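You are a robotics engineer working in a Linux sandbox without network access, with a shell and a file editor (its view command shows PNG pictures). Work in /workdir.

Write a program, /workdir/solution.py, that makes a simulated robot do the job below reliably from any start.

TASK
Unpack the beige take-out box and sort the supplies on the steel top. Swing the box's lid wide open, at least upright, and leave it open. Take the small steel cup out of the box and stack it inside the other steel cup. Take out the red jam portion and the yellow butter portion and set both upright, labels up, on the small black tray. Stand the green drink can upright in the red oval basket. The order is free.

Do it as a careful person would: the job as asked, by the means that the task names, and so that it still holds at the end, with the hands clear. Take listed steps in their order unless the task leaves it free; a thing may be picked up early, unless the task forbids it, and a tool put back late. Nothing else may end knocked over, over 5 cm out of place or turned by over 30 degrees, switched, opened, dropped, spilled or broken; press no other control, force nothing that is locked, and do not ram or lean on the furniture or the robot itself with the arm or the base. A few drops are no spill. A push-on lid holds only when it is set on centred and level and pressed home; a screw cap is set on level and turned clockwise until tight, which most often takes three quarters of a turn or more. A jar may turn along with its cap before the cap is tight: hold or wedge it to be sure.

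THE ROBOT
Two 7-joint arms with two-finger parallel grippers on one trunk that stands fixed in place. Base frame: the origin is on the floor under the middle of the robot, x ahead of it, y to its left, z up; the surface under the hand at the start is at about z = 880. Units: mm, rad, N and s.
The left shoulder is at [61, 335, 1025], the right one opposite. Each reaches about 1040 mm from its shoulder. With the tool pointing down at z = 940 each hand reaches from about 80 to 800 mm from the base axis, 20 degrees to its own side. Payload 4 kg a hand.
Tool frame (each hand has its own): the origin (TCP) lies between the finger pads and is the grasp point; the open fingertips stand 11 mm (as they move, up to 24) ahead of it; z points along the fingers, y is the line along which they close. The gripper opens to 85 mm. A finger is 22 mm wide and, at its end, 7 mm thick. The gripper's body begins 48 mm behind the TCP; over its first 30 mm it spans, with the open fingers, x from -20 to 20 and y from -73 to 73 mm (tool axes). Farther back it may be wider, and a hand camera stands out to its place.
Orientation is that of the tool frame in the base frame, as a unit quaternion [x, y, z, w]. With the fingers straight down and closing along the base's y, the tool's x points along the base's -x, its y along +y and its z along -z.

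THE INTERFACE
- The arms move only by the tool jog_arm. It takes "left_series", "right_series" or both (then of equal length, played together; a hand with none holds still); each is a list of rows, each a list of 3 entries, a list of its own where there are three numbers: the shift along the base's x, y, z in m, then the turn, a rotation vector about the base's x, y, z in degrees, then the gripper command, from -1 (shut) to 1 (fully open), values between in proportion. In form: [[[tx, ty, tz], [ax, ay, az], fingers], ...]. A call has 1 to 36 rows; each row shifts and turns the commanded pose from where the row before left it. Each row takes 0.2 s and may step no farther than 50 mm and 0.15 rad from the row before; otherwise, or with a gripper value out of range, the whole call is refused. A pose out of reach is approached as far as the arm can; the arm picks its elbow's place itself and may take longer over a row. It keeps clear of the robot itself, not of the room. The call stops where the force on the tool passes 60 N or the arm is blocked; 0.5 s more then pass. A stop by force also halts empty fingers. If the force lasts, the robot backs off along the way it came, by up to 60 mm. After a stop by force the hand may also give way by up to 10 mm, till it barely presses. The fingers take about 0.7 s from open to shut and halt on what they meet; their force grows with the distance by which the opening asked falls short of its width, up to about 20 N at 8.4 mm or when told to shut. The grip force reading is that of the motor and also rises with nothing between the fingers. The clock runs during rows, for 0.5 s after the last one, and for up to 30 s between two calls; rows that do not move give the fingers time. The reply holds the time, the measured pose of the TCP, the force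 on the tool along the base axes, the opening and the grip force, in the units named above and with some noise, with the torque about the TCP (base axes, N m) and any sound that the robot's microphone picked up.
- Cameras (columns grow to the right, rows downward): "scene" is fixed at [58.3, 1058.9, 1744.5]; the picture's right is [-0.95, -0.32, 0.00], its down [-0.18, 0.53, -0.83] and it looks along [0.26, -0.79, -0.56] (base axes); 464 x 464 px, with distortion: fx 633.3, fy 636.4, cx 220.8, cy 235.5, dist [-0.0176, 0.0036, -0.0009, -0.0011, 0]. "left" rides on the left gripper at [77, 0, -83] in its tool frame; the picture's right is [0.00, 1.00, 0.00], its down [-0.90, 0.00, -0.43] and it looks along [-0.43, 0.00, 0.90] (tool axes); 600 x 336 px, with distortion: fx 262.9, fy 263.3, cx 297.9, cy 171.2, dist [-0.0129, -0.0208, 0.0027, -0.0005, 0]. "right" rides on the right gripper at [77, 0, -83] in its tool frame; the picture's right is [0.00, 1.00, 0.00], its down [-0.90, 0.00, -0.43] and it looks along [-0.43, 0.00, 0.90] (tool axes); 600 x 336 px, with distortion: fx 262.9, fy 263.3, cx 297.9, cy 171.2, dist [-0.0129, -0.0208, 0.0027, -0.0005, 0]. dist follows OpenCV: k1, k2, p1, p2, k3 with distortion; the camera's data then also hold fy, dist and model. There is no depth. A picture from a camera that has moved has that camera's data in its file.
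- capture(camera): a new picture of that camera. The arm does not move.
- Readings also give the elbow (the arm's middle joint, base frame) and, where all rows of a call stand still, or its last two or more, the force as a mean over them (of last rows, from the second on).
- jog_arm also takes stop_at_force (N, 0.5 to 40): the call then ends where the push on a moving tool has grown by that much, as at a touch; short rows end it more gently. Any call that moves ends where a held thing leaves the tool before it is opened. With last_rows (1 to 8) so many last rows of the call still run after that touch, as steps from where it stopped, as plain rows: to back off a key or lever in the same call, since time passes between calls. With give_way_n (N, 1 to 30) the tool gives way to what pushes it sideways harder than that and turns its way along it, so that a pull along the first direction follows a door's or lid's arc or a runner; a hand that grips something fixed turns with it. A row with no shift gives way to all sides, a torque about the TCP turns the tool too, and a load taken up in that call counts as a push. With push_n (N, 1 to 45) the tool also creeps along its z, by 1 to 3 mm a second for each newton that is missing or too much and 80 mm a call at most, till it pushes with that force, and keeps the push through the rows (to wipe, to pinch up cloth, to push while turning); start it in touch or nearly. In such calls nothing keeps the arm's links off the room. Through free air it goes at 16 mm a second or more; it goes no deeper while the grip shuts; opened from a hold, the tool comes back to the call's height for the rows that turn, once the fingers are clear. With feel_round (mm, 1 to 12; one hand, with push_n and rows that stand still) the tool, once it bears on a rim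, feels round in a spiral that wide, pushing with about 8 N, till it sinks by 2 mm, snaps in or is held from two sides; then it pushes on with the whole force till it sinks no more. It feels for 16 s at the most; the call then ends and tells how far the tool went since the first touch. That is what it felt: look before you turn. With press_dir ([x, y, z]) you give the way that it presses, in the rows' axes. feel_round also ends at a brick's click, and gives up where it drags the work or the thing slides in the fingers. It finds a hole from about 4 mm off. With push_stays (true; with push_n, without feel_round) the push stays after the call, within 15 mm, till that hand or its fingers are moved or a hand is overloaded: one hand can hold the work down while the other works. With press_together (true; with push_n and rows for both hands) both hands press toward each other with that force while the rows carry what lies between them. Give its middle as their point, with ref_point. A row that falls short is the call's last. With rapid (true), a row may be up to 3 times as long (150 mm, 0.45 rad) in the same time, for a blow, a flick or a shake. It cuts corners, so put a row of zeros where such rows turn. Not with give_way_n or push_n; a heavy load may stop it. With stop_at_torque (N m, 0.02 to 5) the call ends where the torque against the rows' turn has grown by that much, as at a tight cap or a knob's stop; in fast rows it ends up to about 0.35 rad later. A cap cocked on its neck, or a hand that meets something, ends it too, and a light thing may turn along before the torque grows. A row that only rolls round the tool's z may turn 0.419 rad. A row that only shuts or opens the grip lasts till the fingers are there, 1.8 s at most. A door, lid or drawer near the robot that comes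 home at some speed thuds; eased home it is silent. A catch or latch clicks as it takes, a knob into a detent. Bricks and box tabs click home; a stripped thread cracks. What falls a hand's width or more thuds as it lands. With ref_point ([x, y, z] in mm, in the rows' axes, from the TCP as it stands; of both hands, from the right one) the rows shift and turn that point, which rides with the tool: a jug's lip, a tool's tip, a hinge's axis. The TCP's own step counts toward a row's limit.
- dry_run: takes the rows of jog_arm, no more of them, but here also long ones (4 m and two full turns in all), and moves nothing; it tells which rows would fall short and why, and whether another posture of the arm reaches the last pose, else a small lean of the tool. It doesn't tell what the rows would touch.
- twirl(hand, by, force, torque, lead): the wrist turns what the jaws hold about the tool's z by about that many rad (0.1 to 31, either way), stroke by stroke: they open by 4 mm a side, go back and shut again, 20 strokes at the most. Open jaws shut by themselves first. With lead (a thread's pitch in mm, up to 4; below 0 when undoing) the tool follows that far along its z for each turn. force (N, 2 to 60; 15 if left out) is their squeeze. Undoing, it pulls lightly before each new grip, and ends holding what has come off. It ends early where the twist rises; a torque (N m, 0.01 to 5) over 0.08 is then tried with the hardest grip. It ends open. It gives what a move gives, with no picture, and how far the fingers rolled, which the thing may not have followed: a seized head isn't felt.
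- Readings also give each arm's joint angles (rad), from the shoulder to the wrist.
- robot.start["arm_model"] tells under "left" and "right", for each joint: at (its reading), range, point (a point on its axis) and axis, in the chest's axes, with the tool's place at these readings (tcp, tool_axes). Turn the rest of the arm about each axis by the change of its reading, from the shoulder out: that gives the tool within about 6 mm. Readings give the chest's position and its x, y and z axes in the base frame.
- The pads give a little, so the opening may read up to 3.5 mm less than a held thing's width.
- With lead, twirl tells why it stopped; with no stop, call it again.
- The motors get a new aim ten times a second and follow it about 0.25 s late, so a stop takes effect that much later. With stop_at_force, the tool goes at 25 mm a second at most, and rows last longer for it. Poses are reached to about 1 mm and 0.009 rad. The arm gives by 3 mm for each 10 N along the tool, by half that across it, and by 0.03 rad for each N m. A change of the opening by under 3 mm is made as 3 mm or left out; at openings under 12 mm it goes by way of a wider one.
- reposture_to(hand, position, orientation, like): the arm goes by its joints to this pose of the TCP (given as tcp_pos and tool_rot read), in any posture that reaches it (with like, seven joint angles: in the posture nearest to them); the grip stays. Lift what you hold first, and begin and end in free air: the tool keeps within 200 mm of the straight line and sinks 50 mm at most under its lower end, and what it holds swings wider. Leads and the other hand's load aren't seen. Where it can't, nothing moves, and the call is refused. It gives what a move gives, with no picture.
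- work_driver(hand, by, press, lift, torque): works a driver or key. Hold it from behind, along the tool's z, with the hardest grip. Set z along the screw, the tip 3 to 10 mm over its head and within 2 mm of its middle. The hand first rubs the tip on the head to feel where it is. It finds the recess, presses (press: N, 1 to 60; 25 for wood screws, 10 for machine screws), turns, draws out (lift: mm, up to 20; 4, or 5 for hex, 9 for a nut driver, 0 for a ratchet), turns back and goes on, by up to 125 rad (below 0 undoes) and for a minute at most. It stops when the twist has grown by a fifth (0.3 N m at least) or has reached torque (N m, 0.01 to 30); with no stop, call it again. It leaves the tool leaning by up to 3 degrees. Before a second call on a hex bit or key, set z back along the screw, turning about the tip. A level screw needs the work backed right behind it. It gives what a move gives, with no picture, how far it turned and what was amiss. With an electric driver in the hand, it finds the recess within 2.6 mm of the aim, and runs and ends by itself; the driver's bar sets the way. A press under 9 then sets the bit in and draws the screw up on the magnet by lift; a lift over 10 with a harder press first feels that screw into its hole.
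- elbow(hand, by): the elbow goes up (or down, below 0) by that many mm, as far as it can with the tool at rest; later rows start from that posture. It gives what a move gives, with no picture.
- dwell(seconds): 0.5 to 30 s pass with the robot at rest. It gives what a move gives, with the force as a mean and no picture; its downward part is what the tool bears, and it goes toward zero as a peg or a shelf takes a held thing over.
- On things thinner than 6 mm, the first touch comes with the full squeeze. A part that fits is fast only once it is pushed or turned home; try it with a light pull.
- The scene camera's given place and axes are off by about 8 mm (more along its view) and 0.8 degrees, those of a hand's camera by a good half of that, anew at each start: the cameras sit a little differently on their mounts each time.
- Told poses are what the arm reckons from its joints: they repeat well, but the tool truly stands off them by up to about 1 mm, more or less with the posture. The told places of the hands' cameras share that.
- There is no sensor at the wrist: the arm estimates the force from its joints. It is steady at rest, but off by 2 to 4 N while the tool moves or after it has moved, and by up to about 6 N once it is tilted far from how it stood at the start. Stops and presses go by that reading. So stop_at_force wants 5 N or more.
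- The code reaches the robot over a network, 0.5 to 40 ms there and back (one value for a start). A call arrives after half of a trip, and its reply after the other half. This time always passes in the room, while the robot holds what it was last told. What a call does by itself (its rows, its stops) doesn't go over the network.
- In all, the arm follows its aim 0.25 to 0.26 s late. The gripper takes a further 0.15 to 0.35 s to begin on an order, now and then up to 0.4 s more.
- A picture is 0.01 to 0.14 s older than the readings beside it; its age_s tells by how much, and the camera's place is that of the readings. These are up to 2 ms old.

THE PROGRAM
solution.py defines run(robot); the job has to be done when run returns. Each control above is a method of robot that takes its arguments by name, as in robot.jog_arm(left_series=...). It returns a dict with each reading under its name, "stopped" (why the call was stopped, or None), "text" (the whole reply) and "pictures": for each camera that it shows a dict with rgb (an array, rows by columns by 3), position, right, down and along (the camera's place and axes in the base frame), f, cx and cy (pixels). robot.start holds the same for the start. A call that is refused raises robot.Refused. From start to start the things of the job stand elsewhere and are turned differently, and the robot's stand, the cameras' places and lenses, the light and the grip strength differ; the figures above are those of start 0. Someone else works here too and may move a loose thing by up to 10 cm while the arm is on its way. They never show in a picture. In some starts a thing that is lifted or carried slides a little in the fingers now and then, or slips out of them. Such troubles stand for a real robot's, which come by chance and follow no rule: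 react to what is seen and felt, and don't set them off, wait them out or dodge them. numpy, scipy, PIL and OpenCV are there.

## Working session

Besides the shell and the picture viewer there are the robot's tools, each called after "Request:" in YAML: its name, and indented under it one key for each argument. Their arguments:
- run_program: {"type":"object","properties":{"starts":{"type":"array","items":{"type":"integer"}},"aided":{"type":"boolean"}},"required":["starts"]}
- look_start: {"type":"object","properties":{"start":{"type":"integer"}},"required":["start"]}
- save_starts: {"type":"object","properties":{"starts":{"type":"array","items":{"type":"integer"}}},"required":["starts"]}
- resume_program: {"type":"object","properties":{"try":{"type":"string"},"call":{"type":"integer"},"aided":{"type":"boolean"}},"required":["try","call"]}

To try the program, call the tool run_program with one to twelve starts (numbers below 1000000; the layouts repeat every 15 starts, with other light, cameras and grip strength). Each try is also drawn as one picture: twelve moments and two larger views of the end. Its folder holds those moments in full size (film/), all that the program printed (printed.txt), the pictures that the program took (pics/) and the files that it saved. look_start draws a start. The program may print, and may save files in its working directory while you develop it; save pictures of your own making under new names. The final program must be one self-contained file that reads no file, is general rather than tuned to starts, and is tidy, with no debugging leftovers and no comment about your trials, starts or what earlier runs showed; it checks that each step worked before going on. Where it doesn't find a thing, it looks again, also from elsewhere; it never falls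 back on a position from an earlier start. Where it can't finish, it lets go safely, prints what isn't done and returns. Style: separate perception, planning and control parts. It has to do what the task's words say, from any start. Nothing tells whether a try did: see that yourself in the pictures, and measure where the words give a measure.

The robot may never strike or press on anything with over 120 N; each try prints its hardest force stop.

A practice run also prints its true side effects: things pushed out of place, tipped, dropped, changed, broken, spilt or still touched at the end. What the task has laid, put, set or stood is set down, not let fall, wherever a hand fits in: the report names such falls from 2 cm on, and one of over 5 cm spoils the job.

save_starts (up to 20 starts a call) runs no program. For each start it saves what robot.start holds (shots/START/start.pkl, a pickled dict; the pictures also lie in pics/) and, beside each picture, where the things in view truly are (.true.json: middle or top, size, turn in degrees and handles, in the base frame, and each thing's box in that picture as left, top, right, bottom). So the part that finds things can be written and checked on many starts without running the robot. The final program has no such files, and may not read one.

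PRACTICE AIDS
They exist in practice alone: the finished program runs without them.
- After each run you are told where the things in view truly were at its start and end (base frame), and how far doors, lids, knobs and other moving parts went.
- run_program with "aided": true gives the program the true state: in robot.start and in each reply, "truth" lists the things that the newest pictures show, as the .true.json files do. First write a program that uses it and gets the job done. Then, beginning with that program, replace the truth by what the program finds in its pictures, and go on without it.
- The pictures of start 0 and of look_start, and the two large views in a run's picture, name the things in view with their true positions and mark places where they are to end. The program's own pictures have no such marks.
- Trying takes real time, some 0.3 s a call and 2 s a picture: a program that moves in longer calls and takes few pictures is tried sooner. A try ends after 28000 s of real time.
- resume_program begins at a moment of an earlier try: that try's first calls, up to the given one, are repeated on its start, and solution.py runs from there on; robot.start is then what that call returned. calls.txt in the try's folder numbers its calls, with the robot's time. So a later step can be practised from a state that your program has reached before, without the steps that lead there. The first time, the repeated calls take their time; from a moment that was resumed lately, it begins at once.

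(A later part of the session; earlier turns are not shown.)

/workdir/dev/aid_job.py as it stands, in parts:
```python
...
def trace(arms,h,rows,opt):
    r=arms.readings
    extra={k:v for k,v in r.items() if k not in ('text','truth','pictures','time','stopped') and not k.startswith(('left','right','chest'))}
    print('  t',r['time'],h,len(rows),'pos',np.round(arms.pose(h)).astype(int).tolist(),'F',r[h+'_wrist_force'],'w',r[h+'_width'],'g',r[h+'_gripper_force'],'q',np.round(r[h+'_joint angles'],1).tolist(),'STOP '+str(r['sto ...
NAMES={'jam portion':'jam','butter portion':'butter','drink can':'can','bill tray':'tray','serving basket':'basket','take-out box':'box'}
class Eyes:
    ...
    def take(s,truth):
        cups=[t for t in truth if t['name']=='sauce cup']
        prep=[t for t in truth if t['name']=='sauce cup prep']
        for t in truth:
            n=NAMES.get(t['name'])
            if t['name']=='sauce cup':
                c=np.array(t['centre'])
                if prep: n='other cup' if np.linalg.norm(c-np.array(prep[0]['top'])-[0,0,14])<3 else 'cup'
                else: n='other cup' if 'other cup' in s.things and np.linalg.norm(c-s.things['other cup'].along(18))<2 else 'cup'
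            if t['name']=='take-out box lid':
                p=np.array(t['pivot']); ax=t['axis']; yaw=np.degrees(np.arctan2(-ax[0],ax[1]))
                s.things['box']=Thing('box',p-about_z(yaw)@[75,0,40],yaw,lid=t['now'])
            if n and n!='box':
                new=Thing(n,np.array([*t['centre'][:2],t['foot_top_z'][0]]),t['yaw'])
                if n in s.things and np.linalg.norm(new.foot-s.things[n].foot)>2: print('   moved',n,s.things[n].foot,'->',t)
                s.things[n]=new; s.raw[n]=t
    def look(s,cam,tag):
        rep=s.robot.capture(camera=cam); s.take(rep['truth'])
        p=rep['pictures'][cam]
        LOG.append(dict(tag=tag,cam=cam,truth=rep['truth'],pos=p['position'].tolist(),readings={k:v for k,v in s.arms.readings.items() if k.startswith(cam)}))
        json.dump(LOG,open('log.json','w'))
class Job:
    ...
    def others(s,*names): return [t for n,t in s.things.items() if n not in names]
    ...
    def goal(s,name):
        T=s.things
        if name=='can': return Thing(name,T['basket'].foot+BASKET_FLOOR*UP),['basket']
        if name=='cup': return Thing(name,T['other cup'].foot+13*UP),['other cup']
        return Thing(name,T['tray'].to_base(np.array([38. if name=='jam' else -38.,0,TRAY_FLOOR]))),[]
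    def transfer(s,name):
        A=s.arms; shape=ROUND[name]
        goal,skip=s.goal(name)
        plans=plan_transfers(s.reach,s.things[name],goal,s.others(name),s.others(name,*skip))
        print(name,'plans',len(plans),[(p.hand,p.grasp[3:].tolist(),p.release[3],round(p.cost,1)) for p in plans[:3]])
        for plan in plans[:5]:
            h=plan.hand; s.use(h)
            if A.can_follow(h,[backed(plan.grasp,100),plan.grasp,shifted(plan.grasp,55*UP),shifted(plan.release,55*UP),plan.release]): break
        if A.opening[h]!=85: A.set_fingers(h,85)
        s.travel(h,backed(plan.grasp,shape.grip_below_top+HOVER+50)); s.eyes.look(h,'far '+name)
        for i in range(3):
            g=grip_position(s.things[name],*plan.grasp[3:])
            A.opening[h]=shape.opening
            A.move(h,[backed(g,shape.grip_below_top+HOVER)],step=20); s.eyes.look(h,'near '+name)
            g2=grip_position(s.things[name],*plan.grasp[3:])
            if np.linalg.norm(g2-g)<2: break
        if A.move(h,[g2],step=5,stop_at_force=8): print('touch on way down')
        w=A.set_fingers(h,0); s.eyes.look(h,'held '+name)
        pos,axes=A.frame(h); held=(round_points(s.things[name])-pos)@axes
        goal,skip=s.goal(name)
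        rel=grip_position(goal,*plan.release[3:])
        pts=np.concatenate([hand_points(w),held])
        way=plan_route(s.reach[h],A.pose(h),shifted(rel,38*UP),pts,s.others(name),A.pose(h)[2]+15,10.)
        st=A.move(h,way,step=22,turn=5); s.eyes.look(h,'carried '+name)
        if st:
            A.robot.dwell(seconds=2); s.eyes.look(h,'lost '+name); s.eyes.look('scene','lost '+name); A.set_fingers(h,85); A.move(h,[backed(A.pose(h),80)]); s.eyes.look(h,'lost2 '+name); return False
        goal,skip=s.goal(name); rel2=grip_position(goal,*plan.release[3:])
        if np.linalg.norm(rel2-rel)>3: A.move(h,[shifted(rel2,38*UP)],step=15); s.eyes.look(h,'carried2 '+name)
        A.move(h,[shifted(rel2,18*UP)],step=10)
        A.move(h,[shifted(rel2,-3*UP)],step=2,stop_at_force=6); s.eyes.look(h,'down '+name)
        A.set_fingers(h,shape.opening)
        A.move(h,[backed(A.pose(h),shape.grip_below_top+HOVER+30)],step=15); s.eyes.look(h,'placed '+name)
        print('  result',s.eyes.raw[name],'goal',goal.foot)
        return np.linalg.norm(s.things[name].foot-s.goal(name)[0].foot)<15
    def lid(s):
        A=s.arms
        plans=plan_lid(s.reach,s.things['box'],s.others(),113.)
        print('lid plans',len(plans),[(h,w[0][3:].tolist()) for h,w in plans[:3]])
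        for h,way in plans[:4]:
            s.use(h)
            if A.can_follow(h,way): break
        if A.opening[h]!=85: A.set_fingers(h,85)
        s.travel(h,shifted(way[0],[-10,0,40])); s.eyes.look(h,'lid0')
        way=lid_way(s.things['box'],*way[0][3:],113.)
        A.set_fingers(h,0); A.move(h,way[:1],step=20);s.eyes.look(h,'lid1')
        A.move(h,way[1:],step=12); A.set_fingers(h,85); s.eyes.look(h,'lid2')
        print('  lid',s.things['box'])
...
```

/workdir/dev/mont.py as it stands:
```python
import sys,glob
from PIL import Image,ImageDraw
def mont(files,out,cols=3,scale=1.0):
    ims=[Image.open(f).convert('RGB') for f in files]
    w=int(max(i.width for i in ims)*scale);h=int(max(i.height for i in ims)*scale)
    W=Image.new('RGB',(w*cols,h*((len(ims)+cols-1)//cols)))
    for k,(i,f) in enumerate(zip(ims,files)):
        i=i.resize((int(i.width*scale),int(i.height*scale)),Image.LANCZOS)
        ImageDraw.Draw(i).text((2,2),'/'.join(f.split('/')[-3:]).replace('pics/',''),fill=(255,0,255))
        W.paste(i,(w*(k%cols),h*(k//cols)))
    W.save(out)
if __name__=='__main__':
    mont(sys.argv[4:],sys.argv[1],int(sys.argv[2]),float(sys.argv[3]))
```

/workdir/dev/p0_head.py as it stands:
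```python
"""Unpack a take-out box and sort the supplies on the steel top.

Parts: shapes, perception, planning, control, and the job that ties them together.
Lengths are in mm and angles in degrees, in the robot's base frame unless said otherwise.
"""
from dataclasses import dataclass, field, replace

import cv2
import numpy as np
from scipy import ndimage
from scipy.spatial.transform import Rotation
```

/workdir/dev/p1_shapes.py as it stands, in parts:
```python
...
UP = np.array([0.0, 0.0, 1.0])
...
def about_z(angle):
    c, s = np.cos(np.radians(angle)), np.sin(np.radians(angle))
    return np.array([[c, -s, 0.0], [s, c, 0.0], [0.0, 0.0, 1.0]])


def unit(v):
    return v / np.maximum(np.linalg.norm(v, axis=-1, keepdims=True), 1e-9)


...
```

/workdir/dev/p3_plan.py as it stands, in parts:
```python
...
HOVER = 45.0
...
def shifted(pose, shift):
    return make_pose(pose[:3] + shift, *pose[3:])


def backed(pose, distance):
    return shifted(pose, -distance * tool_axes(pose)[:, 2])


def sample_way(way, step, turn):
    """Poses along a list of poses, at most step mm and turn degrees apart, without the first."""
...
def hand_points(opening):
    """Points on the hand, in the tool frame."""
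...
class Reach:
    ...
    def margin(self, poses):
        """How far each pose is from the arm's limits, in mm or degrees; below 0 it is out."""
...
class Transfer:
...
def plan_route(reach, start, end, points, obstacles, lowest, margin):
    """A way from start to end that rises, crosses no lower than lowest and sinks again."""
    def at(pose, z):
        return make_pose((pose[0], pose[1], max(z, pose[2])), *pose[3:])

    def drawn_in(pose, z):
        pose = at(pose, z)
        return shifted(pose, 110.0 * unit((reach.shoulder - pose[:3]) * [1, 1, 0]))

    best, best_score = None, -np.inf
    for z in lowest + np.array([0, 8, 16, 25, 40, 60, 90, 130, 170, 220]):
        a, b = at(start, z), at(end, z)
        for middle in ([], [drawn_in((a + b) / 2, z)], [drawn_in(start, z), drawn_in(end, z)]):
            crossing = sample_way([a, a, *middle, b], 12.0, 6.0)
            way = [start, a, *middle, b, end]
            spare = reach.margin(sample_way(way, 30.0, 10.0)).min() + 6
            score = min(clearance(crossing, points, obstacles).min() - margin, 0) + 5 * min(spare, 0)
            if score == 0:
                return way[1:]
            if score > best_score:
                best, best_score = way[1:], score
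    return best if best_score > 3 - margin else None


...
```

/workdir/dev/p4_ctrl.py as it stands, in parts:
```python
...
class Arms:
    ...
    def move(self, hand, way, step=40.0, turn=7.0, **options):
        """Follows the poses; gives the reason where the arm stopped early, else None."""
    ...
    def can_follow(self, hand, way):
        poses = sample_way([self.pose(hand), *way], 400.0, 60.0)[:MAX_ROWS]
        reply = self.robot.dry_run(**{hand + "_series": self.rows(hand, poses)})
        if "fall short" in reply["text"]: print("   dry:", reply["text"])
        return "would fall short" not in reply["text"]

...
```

Request:
run_program:
  starts: [0,3,6,10]
  aided: true

```text
start 0: the program ran to its end; ended at 130 s after 94 calls; force stops 0; side effects: none; picture: runs/003_start0/film.png
truly, at the start (base frame, mm): take-out box lid middle [506.0, 50.0, 969.0], turned to 24.7 degrees (shut 0.0, open 125.0); sauce cup middle [492.0, 50.0, 902.0], turned 90.0 degrees; sauce cup prep top [439.0, 313.0, 884.0], turned -84.0 degrees; jam portion middle [492.0, -16.0, 898.0], turned 90.0 degrees; bill tray middle [293.0, 78.0, 887.0], turned 91.0 degrees; butter portion middle [492.0, 116.0, 898.0], turned 90.0 degrees; drink can middle [711.0, -186.0, 941.0], turned 147.0 degrees; serving basket middle [357.0, -157.0, 902.0], turned 176.0 degrees; sauce cup middle [439.0, 313.0, 898.0], turned -84.0 degrees; take-out box middle [492.0, 50.0, 900.0], turned -90.0 degrees; retarder thermostat middle [203.0, -150.0, 845.0], turned to 90.0 degrees (shut 0.0, open 180.0); lemon half middle [330.0, 493.0, 904.0], turned 90.0 degrees; lemon half middle [390.0, 493.0, 904.0], turned 90.0 degrees
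truly, at the end (base frame, mm): take-out box lid middle [616.0, 50.0, 981.0], turned to 114.2 degrees (shut 0.0, open 125.0); sauce cup middle [439.0, 313.0, 918.0], turned 91.0 degrees; sauce cup prep top [439.0, 313.0, 884.0], turned -84.0 degrees; jam portion middle [292.0, 115.0, 898.0], turned 90.0 degrees; bill tray middle [293.0, 78.0, 887.0], turned 91.0 degrees; butter portion middle [294.0, 39.0, 898.0], turned 90.0 degrees; drink can middle [358.0, -156.0, 945.0], turned 145.0 degrees; serving basket middle [357.0, -157.0, 902.0], turned 176.0 degrees; sauce cup middle [439.0, 313.0, 898.0], turned -84.0 degrees; lemon half middle [330.0, 493.0, 904.0], turned 90.0 degrees; lemon half middle [390.0, 493.0, 904.0], turned 90.0 degrees; side plate middle [360.0, 510.0, 892.0], turned 90.0 degrees; lemon half middle [360.0, 545.0, 904.0], turned 90.0 degrees; retarder thermostat middle [203.0, -150.0, 845.0], turned to 90.0 degrees (shut 0.0, open 180.0); take-out box middle [492.0, 50.0, 900.0], turned -90.0 degrees
truly, parts that move: take-out box lid turns from 0 (shut) to 125 (open) degrees: 24.7 at the start, 24.7 to 114.2 on the way, 114.2 at the end; retarder thermostat turns from 0 (shut) to 180 (open) degrees: 90 at the start, 90 to 90 on the way, 90 at the end; top dough drawer slides from 0 (shut) to 380 (open) mm: -0 at the start, -0 to -0 on the way, -0 at the end; fourth dough drawer slides from 0 (shut) to 380 (open) mm: -0 at the start, -0 to -0 on the way, -0 at the end; middle dough drawer slides from 0 (shut) to 380 (open) mm: -0 at the start, -0 to -0 on the way, -0 at the end
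7 left 11 pos [492, 50, 1021, 30, 0] F [0.3, 0.4, 0.5] w 85.2 g 0.2 q [0.5, 0.5, -0.1, 1.3, 0.1, 1.4, 2.0]  
  t 103.9 left 3 pos [492, 50, 972, 30, 0] F [2.1, -0.2, 0.0] w 80.5 g 0.1 q [0.5, 0.6, -0.1, 1.4, 0.1, 1.2, 2.0]  
  t 106.5 left 10 pos [492, 50, 926, 30, 0] F [1.4, -0.9, 1.3] w 80.0 g 0.1 q [0.5, 0.6, -0.1, 1.4, 0.1, 1.1, 2.0]  
  t 108.3 left 1 pos [492, 50, 927, 30, 0] F [0.9, -1.1, 1.8] w 59.5 g 20.1 q [0.5, 0.6, -0.1, 1.4, 0.1, 1.1, 2.0]  
  t 112.4 left 17 pos [438, 313, 973, 30, 0] F [1.6, -1.5, 1.3] w 59.5 g 19.9 q [0.0, 0.2, -0.0, 1.8, 0.0, 1.1, 2.6]  
   moved cup [492.  50. 884.] -> {'name': 'sauce cup', 'centre': [439.0, 313.0, 949.0], 'size': [62.0, 62.0, 37.0], 'yaw': 91.0, 'tilt': 0, 'foot_top_z': [930.0, 968.0]}
  t 113.4 left 2 pos [439, 312, 953, 30, 0] F [0.4, -0.9, 0.6] w 59.5 g 19.8 q [0.0, 0.3, -0.0, 1.9, 0.0, 1.0, 2.6]  
  t 115.8 left 11 pos [439, 313, 942, 30, 0] F [0.1, -0.4, 1.7] w 59.5 g 20.0 q [0.0, 0.3, 0.0, 1.9, -0.0, 1.0, 2.6] STOP stopped in row 9 (left hand): the force on the tool changed by as much as was asked; the commanded pose now lies on the row's line, as far along as the tool got {'stopped in row 9 (left hand)': "the force on the tool changed by as much as was asked; the commanded pose now lies on the row's line, as far along as the tool got"}
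   moved cup [439. 313. 930.] -> {'name': 'sauce cup', 'centre': [439.0, 313.0, 917.0], 'size': [62.0, 62.0, 37.0], 'yaw': 91.0, 'tilt': 0, 'foot_top_z': [899.0, 936.0]}
  t 117.1 left 1 pos [439, 312, 942, 30, 0] F [0.8, -0.3, 0.6] w 80.0 g 0.1 q [0.0, 0.3, 0.0, 1.9, 0.0, 1.0, 2.6]  
  t 118.8 left 5 pos [439, 313, 1017, 30, 0] F [0.8, -0.1, -0.9] w 80.5 g 0.1 q [0.0, 0.2, -0.0, 1.7, -0.0, 1.2, 2.6]  
  result {'name': 'sauce cup', 'centre': [439.0, 313.0, 918.0], 'size': [62.0, 62.0, 37.0], 'yaw': 91.0, 'tilt': 0, 'foot_top_z': [899.0, 936.0]} goal [439. 313. 893.]
  t 120.0 left 1 pos [439, 313, 1017, 30, 0] F [0.8, -0.1, -0.9] w 85.2 g 0.2 q [0.0, 0.2, -0.0, 1.7, -0.0, 1.2, 2.6]  
  t 122.3 left 8 pos [518, 132, 1167, 15, -10] F [0.2, -0.1, 0.6] w 85.2 g 0.0 q [0.3, 0.6, -0.2, 0.6, 0.0, 2.1, 2.4]  
  t 124.8 left 9 pos [330, 311, 1180, 30, 0] F [0.8, -0.7, -0.1] w 85.2 g 0.0 q [-0.0, -0.1, -0.1, 1.5, -0.0, 1.7, 2.6]  
  t 127.1 right 9 pos [518, -131, 1169, -15, -10] F [1.0, -0.5, -0.8] w 85.2 g 0.0 q [0.3, 0.6, -0.2, 0.6, -0.0, 2.1, 2.4]  
  t 129.6 right 9 pos [330, -311, 1180, -30, 0] F [0.6, 1.2, 0.4] w 85.2 g 0.1 q [-0.0, -0.1, -0.1, 1.5, -0.0, 1.7, 2.6]

start 3: the program crashed; ended at 57 s after 42 calls; force stops 0; side effects: none; picture: runs/003_start3/film.png
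truly, at the start (base frame, mm): take-out box lid middle [739.0, -50.0, 969.0], turned to 24.7 degrees (shut 0.0, open 125.0); sauce cup middle [725.0, -50.0, 902.0], turned 90.0 degrees; sauce cup prep top [712.0, 150.0, 884.0], turned -42.0 degrees; jam portion middle [725.0, -116.0, 898.0], turned 90.0 degrees; bill tray middle [436.0, 113.0, 887.0], turned -153.0 degrees; butter portion middle [725.0, 16.0, 898.0], turned 90.0 degrees; drink can middle [769.0, -231.0, 941.0], turned -84.0 degrees; serving basket middle [480.0, -228.0, 902.0], turned -146.0 degrees; retarder thermostat middle [253.0, -250.0, 845.0], turned to 90.0 degrees (shut 0.0, open 180.0); lemon half middle [380.0, 393.0, 904.0], turned 90.0 degrees; lemon half middle [440.0, 393.0, 904.0], turned 90.0 degrees; side plate middle [410.0, 410.0, 892.0], turned 90.0 degrees
truly, at the end (base frame, mm): take-out box lid middle [849.0, -50.0, 981.0], turned to 114.4 degrees (shut 0.0, open 125.0); sauce cup middle [725.0, -50.0, 902.0], turned 90.0 degrees; sauce cup prep top [712.0, 150.0, 884.0], turned -42.0 degrees; jam portion middle [725.0, -116.0, 898.0], turned 90.0 degrees; bill tray middle [436.0, 113.0, 887.0], turned -153.0 degrees; butter portion middle [725.0, 16.0, 898.0], turned 90.0 degrees; drink can middle [482.0, -229.0, 945.0], turned -84.0 degrees; serving basket middle [480.0, -228.0, 902.0], turned -146.0 degrees; take-out box middle [725.0, -50.0, 900.0], turned -90.0 degrees; sauce cup middle [712.0, 150.0, 898.0], turned -42.0 degrees; retarder thermostat middle [253.0, -250.0, 845.0], turned to 90.0 degrees (shut 0.0, open 180.0)
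truly, parts that move: take-out box lid turns from 0 (shut) to 125 (open) degrees: 24.7 at the start, 24.7 to 114.4 on the way, 114.4 at the end; retarder thermostat turns from 0 (shut) to 180 (open) degrees: 90 at the start, 90 to 90 on the way, 90 at the end; top dough drawer slides from 0 (shut) to 380 (open) mm: -0 at the start, -0 to -0 on the way, -0 at the end; fourth dough drawer slides from 0 (shut) to 380 (open) mm: -0 at the start, -0 to -0 on the way, -0 at the end
44.1 left 3 pos [580, -50, 1016, 0, 50] F [2.4, -2.6, 0.5] w 0.0 g 24.2 q [0.8, 0.5, -0.2, 1.6, 1.2, 0.8, 1.4]  
  t 52.0 left 36 pos [815, -49, 1019, 0, 50] F [3.7, -2.8, 0.0] w 0.0 g 24.2 q [0.5, 0.9, -0.3, 0.9, 1.0, 0.8, 2.0]  
  t 54.1 left 8 pos [732, -50, 1055, 0, 50] F [4.6, -3.1, 0.1] w 0.0 g 24.0 q [0.6, 0.7, -0.3, 1.1, 1.1, 0.8, 1.9]  
  t 55.8 left 1 pos [732, -50, 1055, 0, 50] F [4.3, -2.9, 0.4] w 85.3 g 0.0 q [0.6, 0.7, -0.3, 1.1, 1.1, 0.8, 1.9]  
  lid Thing(name='box', foot=array([725., -50., 880.]), yaw=np.float64(-0.0), axis=array([0., 0., 1.]), lid=114.4)
butter plans 28 [('left', [100.0, -25.0], np.float64(90.0), np.float64(26.7)), ('left', [110.0, -20.0], np.float64(80.0), np.float64(29.1)), ('left', [100.0, -20.0], np.float64(80.0), np.float64(29.3))]
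   dry: left hand would fall short: row 1, 2, 3 (row 1: joint 4 at its end (1 is at the shoulder); short by 4.0 mm and 0.105 rad; another posture of the arm reaches the last pose)
   dry: left hand would fall short: row 1, 2, 3 (row 1: joint 4 at its end (1 is at the shoulder); short by 5.0 mm and 0.122 rad; another posture of the arm reaches the last pose)
   dry: left hand would fall short: row 1, 2, 3, 4 (row 1: joint 4 at its end (1 is at the shoulder); short by 4.0 mm and 0.087 rad; another posture of the arm reaches the last pose)
   dry: left hand would fall short: row 1, 2, 3 (row 1: joint 4 at its end (1 is at the shoulder); short by 4.0 mm and 0.105 rad; another posture of the arm reaches the last pose)
   dry: left hand would fall short: row 1, 2, 3 (row 1: joint 4 at its end (1 is at the shoulder); short by 5.0 mm and 0.087 rad; another posture of the arm reaches the last pose)
NO ROUTE left [725.          66.3585221  998.72351886  90.         -30.        ]
Traceback (most recent call last):
  File "solution.py", line 554, in run
    if j.transfer(name): break
       ~~~~~~~~~~^^^^^^
  File "solution.py", line 506, in transfer
    s.travel(h,backed(plan.grasp,shape.grip_below_top+HOVER+50)); s.eyes.look(h,'far '+name)
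    ~~~~~~~~^^^^^^^^^^^^^^^^^^^^^^^^^^^^^^^^^^^^^^^^^^^^^^^^^^^^
  File "solution.py", line 487, in travel
    if way is None: print('NO ROUTE',h,pose); raise RuntimeError
                                              ^^^^^^^^^^^^^^^^^^
RuntimeError

start 6: the program ran to its end; ended at 141 s after 100 calls; force stops 0; side effects: none; picture: runs/003_start6/film.png
truly, at the start (base frame, mm): take-out box lid middle [766.0, 0.0, 969.0], turned to 24.7 degrees (shut 0.0, open 125.0); sauce cup middle [752.0, 0.0, 902.0], turned 90.0 degrees; sauce cup prep top [655.0, 247.0, 884.0], turned 168.0 degrees; jam portion middle [752.0, -66.0, 898.0], turned 90.0 degrees; bill tray middle [541.0, 84.0, 887.0], turned 47.0 degrees; butter portion middle [752.0, 66.0, 898.0], turned 90.0 degrees; drink can middle [745.0, -250.0, 941.0], turned -110.0 degrees; serving basket middle [534.0, -196.0, 902.0], turned 170.0 degrees; retarder thermostat middle [303.0, -200.0, 845.0], turned to 90.0 degrees (shut 0.0, open 180.0); lemon half middle [430.0, 443.0, 904.0], turned 90.0 degrees; sauce cup middle [655.0, 247.0, 898.0], turned 168.0 degrees; lemon half middle [490.0, 443.0, 904.0], turned 90.0 degrees; side plate middle [460.0, 460.0, 892.0], turned 90.0 degrees
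truly, at the end (base frame, mm): take-out box lid middle [876.0, 0.0, 981.0], turned to 114.7 degrees (shut 0.0, open 125.0); sauce cup middle [654.0, 247.0, 917.0], turned 89.0 degrees; sauce cup prep top [654.0, 247.0, 884.0], turned 169.0 degrees; jam portion middle [568.0, 113.0, 898.0], turned 89.0 degrees; bill tray middle [541.0, 84.0, 887.0], turned 47.0 degrees; butter portion middle [516.0, 57.0, 898.0], turned 90.0 degrees; drink can middle [534.0, -196.0, 945.0], turned -110.0 degrees; serving basket middle [534.0, -196.0, 902.0], turned 170.0 degrees; lemon half middle [430.0, 443.0, 904.0], turned 90.0 degrees; lemon half middle [490.0, 443.0, 904.0], turned 90.0 degrees; side plate middle [460.0, 460.0, 892.0], turned 90.0 degrees; retarder thermostat middle [303.0, -200.0, 845.0], turned to 90.0 degrees (shut 0.0, open 180.0); lemon half middle [460.0, 495.0, 904.0], turned 90.0 degrees; sauce cup middle [654.0, 247.0, 898.0], turned 169.0 degrees
truly, parts that move: take-out box lid turns from 0 (shut) to 125 (open) degrees: 24.7 at the start, 24.7 to 114.7 on the way, 114.7 at the end; retarder thermostat turns from 0 (shut) to 180 (open) degrees: 90 at the start, 90 to 90 on the way, 90 at the end; top dough drawer slides from 0 (shut) to 380 (open) mm: -0 at the start, -0 to -0 on the way, -0 at the end; fourth dough drawer slides from 0 (shut) to 380 (open) mm: -0 at the start, -0 to -0 on the way, -0 at the end; middle dough drawer slides from 0 (shut) to 380 (open) mm: -0 at the start, -0 to -0 on the way, -0 at the end
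0, -20] F [1.1, 2.1, -0.3] w 80.4 g 0.1 q [0.4, 0.9, -0.2, 0.7, 0.1, 1.1, 0.0]  
  t 113.2 left 9 pos [752, 1, 925, 150, -20] F [2.3, 1.4, 0.4] w 80.4 g 0.0 q [0.4, 1.0, -0.2, 0.7, 0.1, 1.1, 0.0]  
  t 115.1 left 1 pos [751, 1, 925, 150, -20] F [1.6, 0.8, -0.9] w 59.6 g 19.8 q [0.4, 1.0, -0.2, 0.7, 0.1, 1.1, 0.0]  
  t 119.2 left 17 pos [654, 248, 973, 150, -20] F [0.0, 1.2, -0.6] w 59.6 g 20.0 q [-0.1, 0.6, -0.3, 1.4, 0.0, 0.8, 0.4]  
   moved cup [752.   0. 884.] -> {'name': 'sauce cup', 'centre': [655.0, 247.0, 950.0], 'size': [62.0, 62.0, 37.0], 'yaw': 90.0, 'tilt': 0, 'foot_top_z': [932.0, 969.0]}
  t 120.3 left 3 pos [653, 248, 952, 150, -20] F [1.5, 2.0, -1.0] w 59.6 g 19.6 q [-0.1, 0.6, -0.3, 1.5, 0.0, 0.8, 0.4]  
  t 122.7 left 10 pos [654, 248, 940, 150, -20] F [2.0, 2.9, 0.5] w 59.6 g 19.5 q [-0.1, 0.6, -0.3, 1.5, 0.0, 0.8, 0.4] STOP stopped in row 10 (left hand): the force on the tool changed by as much as was asked; the commanded pose now lies on the row's line, as far along as the tool got {'stopped in row 10 (left hand)': "the force on the tool changed by as much as was asked; the commanded pose now lies on the row's line, as far along as the tool got"}
   moved cup [655. 247. 932.] -> {'name': 'sauce cup', 'centre': [654.0, 247.0, 917.0], 'size': [62.0, 62.0, 37.0], 'yaw': 90.0, 'tilt': 0, 'foot_top_z': [899.0, 936.0]}
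  t 123.8 left 1 pos [654, 248, 940, 150, -20] F [1.0, 2.0, -1.4] w 80.4 g 0.2 q [-0.1, 0.6, -0.3, 1.5, 0.0, 0.8, 0.4]  
  t 125.3 left 5 pos [631, 261, 1011, 150, -20] F [2.1, 3.1, -0.9] w 80.4 g 0.0 q [-0.2, 0.5, -0.3, 1.4, -0.0, 0.9, 0.4]  
  result {'name': 'sauce cup', 'centre': [654.0, 247.0, 917.0], 'size': [62.0, 62.0, 37.0], 'yaw': 89.0, 'tilt': 0, 'foot_top_z': [898.0, 935.0]} goal [655. 247. 893.]
  t 126.5 left 1 pos [631, 261, 1011, 150, -20] F [1.4, 3.0, -0.5] w 85.2 g 0.1 q [-0.2, 0.5, -0.3, 1.4, -0.0, 0.9, 0.4]  
  t 131.9 left 22 pos [520, 130, 1168, 17, -10] F [0.1, 1.3, -0.3] w 85.2 g 0.1 q [0.3, 0.6, -0.1, 0.6, -0.0, 2.1, 2.4]  
  t 134.3 left 9 pos [330, 310, 1181, 30, 0] F [-1.0, 0.7, -1.2] w 85.2 g 0.1 q [0.0, -0.1, -0.0, 1.5, -0.0, 1.7, 2.6]  
  t 135.6 right 1 pos [331, -310, 1180, -30, 0] F [0.5, 1.4, -0.5] w 85.2 g 0.1 q [0.4, -0.1, 0.3, 1.5, 0.0, 1.7, 2.5]  
  t 138.2 right 9 pos [515, -134, 1170, -15, -10] F [1.2, -0.3, -0.8] w 85.2 g 0.0 q [0.4, 0.6, 0.0, 0.6, -0.1, 2.1, 2.5]  
  t 140.6 right 9 pos [330, -311, 1180, -30, 0] F [1.1, 0.2, 0.5] w 85.2 g 0.1 q [0.2, -0.1, 0.1, 1.5, 0.0, 1.7, 2.5]

start 10: the program ran to its end; ended at 129 s after 94 calls; force stops 0; side effects: none; picture: runs/003_start10/film.png
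truly, at the start (base frame, mm): take-out box lid middle [552.0, 0.0, 969.0], turned to 24.7 degrees (shut 0.0, open 125.0); sauce cup middle [538.0, 0.0, 902.0], turned 90.0 degrees; sauce cup prep top [518.0, 232.0, 884.0], turned -134.0 degrees; jam portion middle [538.0, -66.0, 898.0], turned 90.0 degrees; bill tray middle [334.0, 123.0, 887.0], turned 105.0 degrees; butter portion middle [538.0, 66.0, 898.0], turned 90.0 degrees; drink can middle [686.0, -126.0, 941.0], turned -39.0 degrees; serving basket middle [348.0, -190.0, 902.0], turned 180.0 degrees; take-out box middle [538.0, 0.0, 900.0], turned -90.0 degrees; sauce cup middle [518.0, 232.0, 898.0], turned -134.0 degrees; retarder thermostat middle [203.0, -200.0, 845.0], turned to 90.0 degrees (shut 0.0, open 180.0); lemon half middle [330.0, 443.0, 904.0], turned 90.0 degrees; lemon half middle [390.0, 443.0, 904.0], turned 90.0 degrees
truly, at the end (base frame, mm): take-out box lid middle [661.0, 0.0, 981.0], turned to 114.0 degrees (shut 0.0, open 125.0); sauce cup middle [519.0, 232.0, 918.0], turned 89.0 degrees; sauce cup prep top [519.0, 232.0, 884.0], turned -134.0 degrees; jam portion middle [325.0, 160.0, 898.0], turned 90.0 degrees; bill tray middle [334.0, 123.0, 887.0], turned 105.0 degrees; butter portion middle [344.0, 87.0, 898.0], turned 89.0 degrees; drink can middle [348.0, -190.0, 945.0], turned -39.0 degrees; serving basket middle [348.0, -190.0, 902.0], turned 180.0 degrees; lemon half middle [330.0, 443.0, 904.0], turned 90.0 degrees; lemon half middle [390.0, 443.0, 904.0], turned 90.0 degrees; side plate middle [360.0, 460.0, 892.0], turned 90.0 degrees; lemon half middle [360.0, 495.0, 904.0], turned 90.0 degrees; sauce cup middle [519.0, 232.0, 898.0], turned -134.0 degrees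; retarder thermostat middle [203.0, -200.0, 845.0], turned to 90.0 degrees (shut 0.0, open 180.0)
truly, parts that move: take-out box lid turns from 0 (shut) to 125 (open) degrees: 24.7 at the start, 24.7 to 114 on the way, 114 at the end; retarder thermostat turns from 0 (shut) to 180 (open) degrees: 90 at the start, 90 to 90 on the way, 90 at the end; top dough drawer slides from 0 (shut) to 380 (open) mm: -0 at the start, -0 to -0 on the way, -0 at the end; fourth dough drawer slides from 0 (shut) to 380 (open) mm: -0 at the start, -0 to -0 on the way, -0 at the end
[539, 0, 1022, 20, 0] F [0.0, -1.2, -0.4] w 85.0 g 0.1 q [0.3, 0.8, -0.8, 0.9, 0.6, 1.6, 1.9]  
  t 104.3 left 3 pos [538, 0, 970, 20, 0] F [0.0, 1.5, 1.1] w 79.9 g 0.0 q [0.3, 0.9, -0.9, 1.0, 0.6, 1.5, 1.8]  
  t 106.6 left 9 pos [537, -1, 927, 20, 0] F [-0.6, -0.1, -2.0] w 79.9 g 0.1 q [0.2, 0.9, -0.8, 1.1, 0.6, 1.4, 1.8]  
  t 108.5 left 1 pos [537, -1, 928, 20, 0] F [0.0, -0.4, -1.9] w 57.6 g 32.8 q [0.2, 0.9, -0.8, 1.1, 0.6, 1.4, 1.8]  
  t 112.1 left 15 pos [519, 232, 973, 20, 0] F [-1.4, -1.3, -1.9] w 57.6 g 32.7 q [-0.4, 0.6, -1.0, 1.5, 0.5, 1.3, 2.1]  
   moved cup [538.  -1. 884.] -> {'name': 'sauce cup', 'centre': [520.0, 232.0, 948.0], 'size': [62.0, 62.0, 37.0], 'yaw': 89.0, 'tilt': 0, 'foot_top_z': [929.0, 966.0]}
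  t 113.1 left 2 pos [518, 232, 954, 20, 0] F [-2.4, -1.2, -0.7] w 57.6 g 32.6 q [-0.4, 0.6, -1.0, 1.6, 0.5, 1.2, 2.1]  
  t 115.4 left 11 pos [518, 232, 943, 20, 0] F [-0.9, 0.3, 0.9] w 57.6 g 32.9 q [-0.4, 0.7, -1.0, 1.6, 0.6, 1.2, 2.1] STOP stopped in row 9 (left hand): the force on the tool changed by as much as was asked; the commanded pose now lies on the row's line, as far along as the tool got {'stopped in row 9 (left hand)': "the force on the tool changed by as much as was asked; the commanded pose now lies on the row's line, as far along as the tool got"}
   moved cup [520. 232. 929.] -> {'name': 'sauce cup', 'centre': [519.0, 232.0, 918.0], 'size': [62.0, 62.0, 37.0], 'yaw': 89.0, 'tilt': 0, 'foot_top_z': [899.0, 936.0]}
  t 116.7 left 1 pos [518, 232, 943, 20, 0] F [1.4, -0.5, -1.4] w 79.9 g 0.1 q [-0.4, 0.7, -1.0, 1.6, 0.6, 1.2, 2.1]  
  t 118.2 left 5 pos [518, 232, 1018, 20, 0] F [-0.1, 1.0, -0.3] w 79.9 g 0.1 q [-0.4, 0.6, -1.0, 1.4, 0.5, 1.4, 2.2]  
  result {'name': 'sauce cup', 'centre': [519.0, 232.0, 918.0], 'size': [62.0, 62.0, 37.0], 'yaw': 89.0, 'tilt': 0, 'foot_top_z': [900.0, 936.0]} goal [518. 232. 893.]
  t 119.4 left 1 pos [518, 232, 1018, 20, 0] F [-0.3, 1.1, -0.3] w 85.0 g 0.0 q [-0.4, 0.6, -1.0, 1.4, 0.5, 1.4, 2.2]  
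  t 121.6 left 6 pos [520, 134, 1165, 15, -10] F [-0.1, 0.0, -1.3] w 85.0 g 0.1 q [0.2, 0.7, -0.6, 0.6, 0.2, 2.0, 2.3]  
  t 124.0 left 9 pos [330, 310, 1181, 30, 0] F [-0.7, 0.2, -1.0] w 85.3 g 0.0 q [-0.4, -0.1, -0.4, 1.5, -0.0, 1.7, 2.6]  
  t 126.4 right 9 pos [517, -132, 1169, -15, -10] F [-2.0, -0.2, -0.7] w 85.3 g 0.2 q [0.3, 0.6, -0.2, 0.6, 0.0, 2.1, 2.4]  
  t 128.9 right 9 pos [330, -310, 1180, -30, 0] F [-2.3, -1.3, 1.3] w 85.3 g 0.0 q [-0.0, -0.1, -0.1, 1.5, -0.0, 1.7, 2.6]
```

```bash
cd /workdir; python3 - <<'E'
import re
s=open('dev/p3_plan.py').read()
s=s.replace('''    def drawn_in(pose, z):
        pose = at(pose, z)
        return shifted(pose, 110.0 * unit((reach.shoulder - pose[:3]) * [1, 1, 0]))
''','''    def drawn_in(pose, distance):
        return shifted(pose, distance * unit((reach.shoulder - pose[:3]) * [1, 1, 0]))
''')
s=s.replace('''        for middle in ([], [drawn_in((a + b) / 2, z)], [drawn_in(start, z), drawn_in(end, z)]):
            crossing = sample_way([a, a, *middle, b], 12.0, 6.0)
            way = [start, a, *middle, b, end]
            spare = reach.margin(sample_way(way, 30.0, 10.0)).min() + 6
''','''        middles = [[], [drawn_in((a + b) / 2, 80)]] + [[drawn_in(a, d), drawn_in(b, d)] for d in (100, 180, 260)]
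        for middle in middles:
            way = [start, a, *middle, b, end]
            spare = reach.margin(sample_way(way, 30.0, 10.0)).min() + 6
            if 5 * spare < best_score:
                continue
            crossing = sample_way([a, a, *middle, b], 12.0, 6.0)
''')
open('dev/p3_plan.py','w').write(s)
s=open('dev/aid_job.py').read()
s=s.replace('LOG=[]','''LOG=[]
import builtins
def print(*a):
    with open('trace.txt','a') as f: builtins.print(*a,file=f)''')
s=s.replace('''            if A.can_follow(h,[backed(plan.grasp,100),''','''            route=plan_route(s.reach[h],A.pose(h),backed(plan.grasp,shape.grip_below_top+HOVER+50),hand_points(85),s.others(),1050.,20.)
            if route and A.can_follow(h,[*route,''')
s=s.replace("            if A.can_follow(h,way): break","""            route=plan_route(s.reach[h],A.pose(h),way[0],hand_points(85),s.others(),1050.,20.)
            if route and A.can_follow(h,route+way): break""")
s=s.replace("foot+13*UP","foot+19*UP").replace("extra or '')","extra if extra and 'force on the tool changed' not in str(extra) else '')")
s=s.replace("        if st:\n","        if st:\n            builtins.print('SLIP',name,st)\n")
s=s.replace(">2: print('   moved',n,s.things[n].foot,'->',t)",">2: print('   moved',n,s.things[n].foot,'->',t['centre'],t['yaw'],t['tilt'])")
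open('dev/aid_job.py','w').write(s)
E
cat dev/p0_head.py dev/p1_shapes.py dev/p3_plan.py dev/p4_ctrl.py dev/aid_job.py > solution.py
python3 dev/mont.py /tmp/m.png 4 0.8 $(ls runs/003_start6/pics/*_{left,right}.png | sort | sed -n '3,38p' | awk 'NR<=32')
```

```text
(no output)
```

View /tmp/m.png

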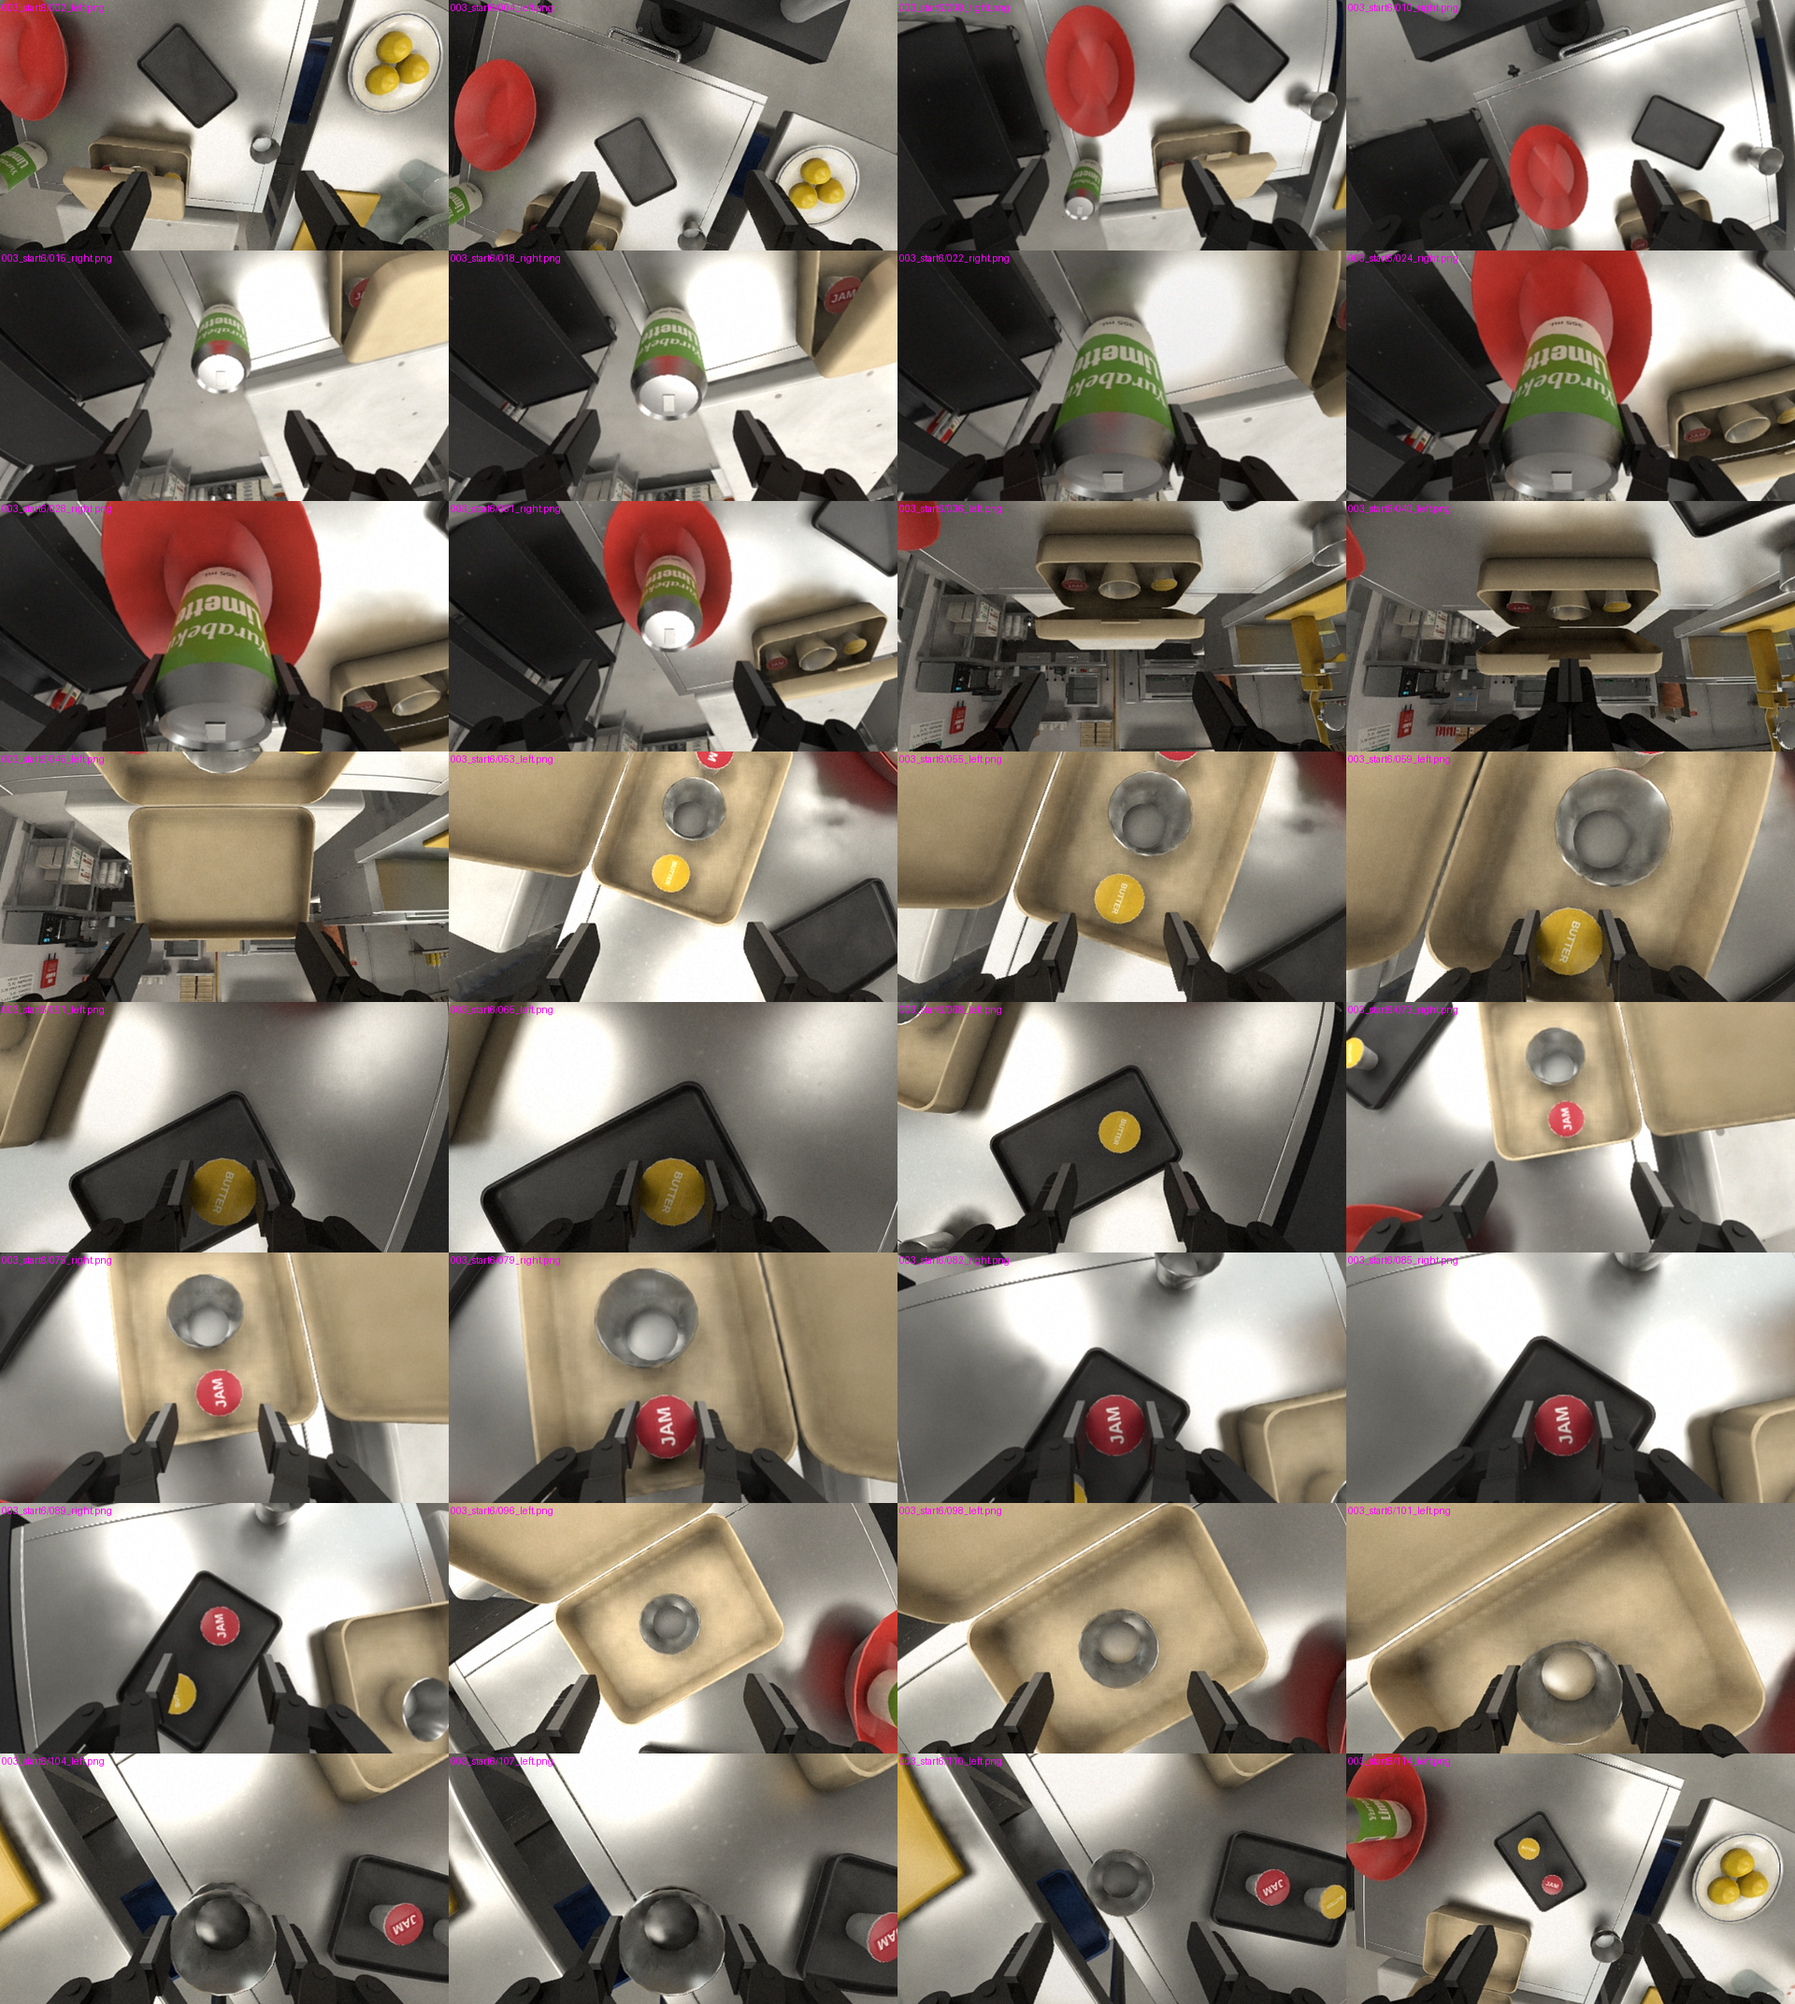

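```bash
cd /workdir; python3 - <<'E'
s=open('dev/aid_job.py').read()
s=s.replace("        way=plan_route(s.reach[h],A.pose(h),shifted(rel,38*UP),pts,s.others(name),A.pose(h)[2]+15,10.)\n        st=A.move(h,way,step=22,turn=5); s.eyes.look(h,'carried '+name)\n",
"""        view=shifted(rel,42*UP+(0 if name=='can' else 62)*(about_z(rel[3])@[1,0,0]))
        way=plan_route(s.reach[h],A.pose(h),view,pts,s.others(name),A.pose(h)[2]+15,10.) or plan_route(s.reach[h],A.pose(h),shifted(rel,42*UP),pts,s.others(name),A.pose(h)[2]+15,10.)
        st=A.move(h,way,step=22,turn=5); s.eyes.look(h,'carried '+name)
""")
s=s.replace("        if np.linalg.norm(rel2-rel)>3: A.move(h,[shifted(rel2,38*UP)],step=15); s.eyes.look(h,'carried2 '+name)\n","        A.move(h,[shifted(rel2,38*UP)],step=15)\n")
s=s.replace("; s.eyes.look(h,'down '+name)","")
s=s.replace("        print('  result'","        if np.linalg.norm(s.things[name].foot-goal.foot)>4: builtins.print('OFF',name,s.eyes.raw[name]['centre'],goal.foot)\n        print('  result'")
open('dev/aid_job.py','w').write(s)
E
cat dev/p0_head.py dev/p1_shapes.py dev/p3_plan.py dev/p4_ctrl.py dev/aid_job.py > solution.py
```

```text
(no output)
```

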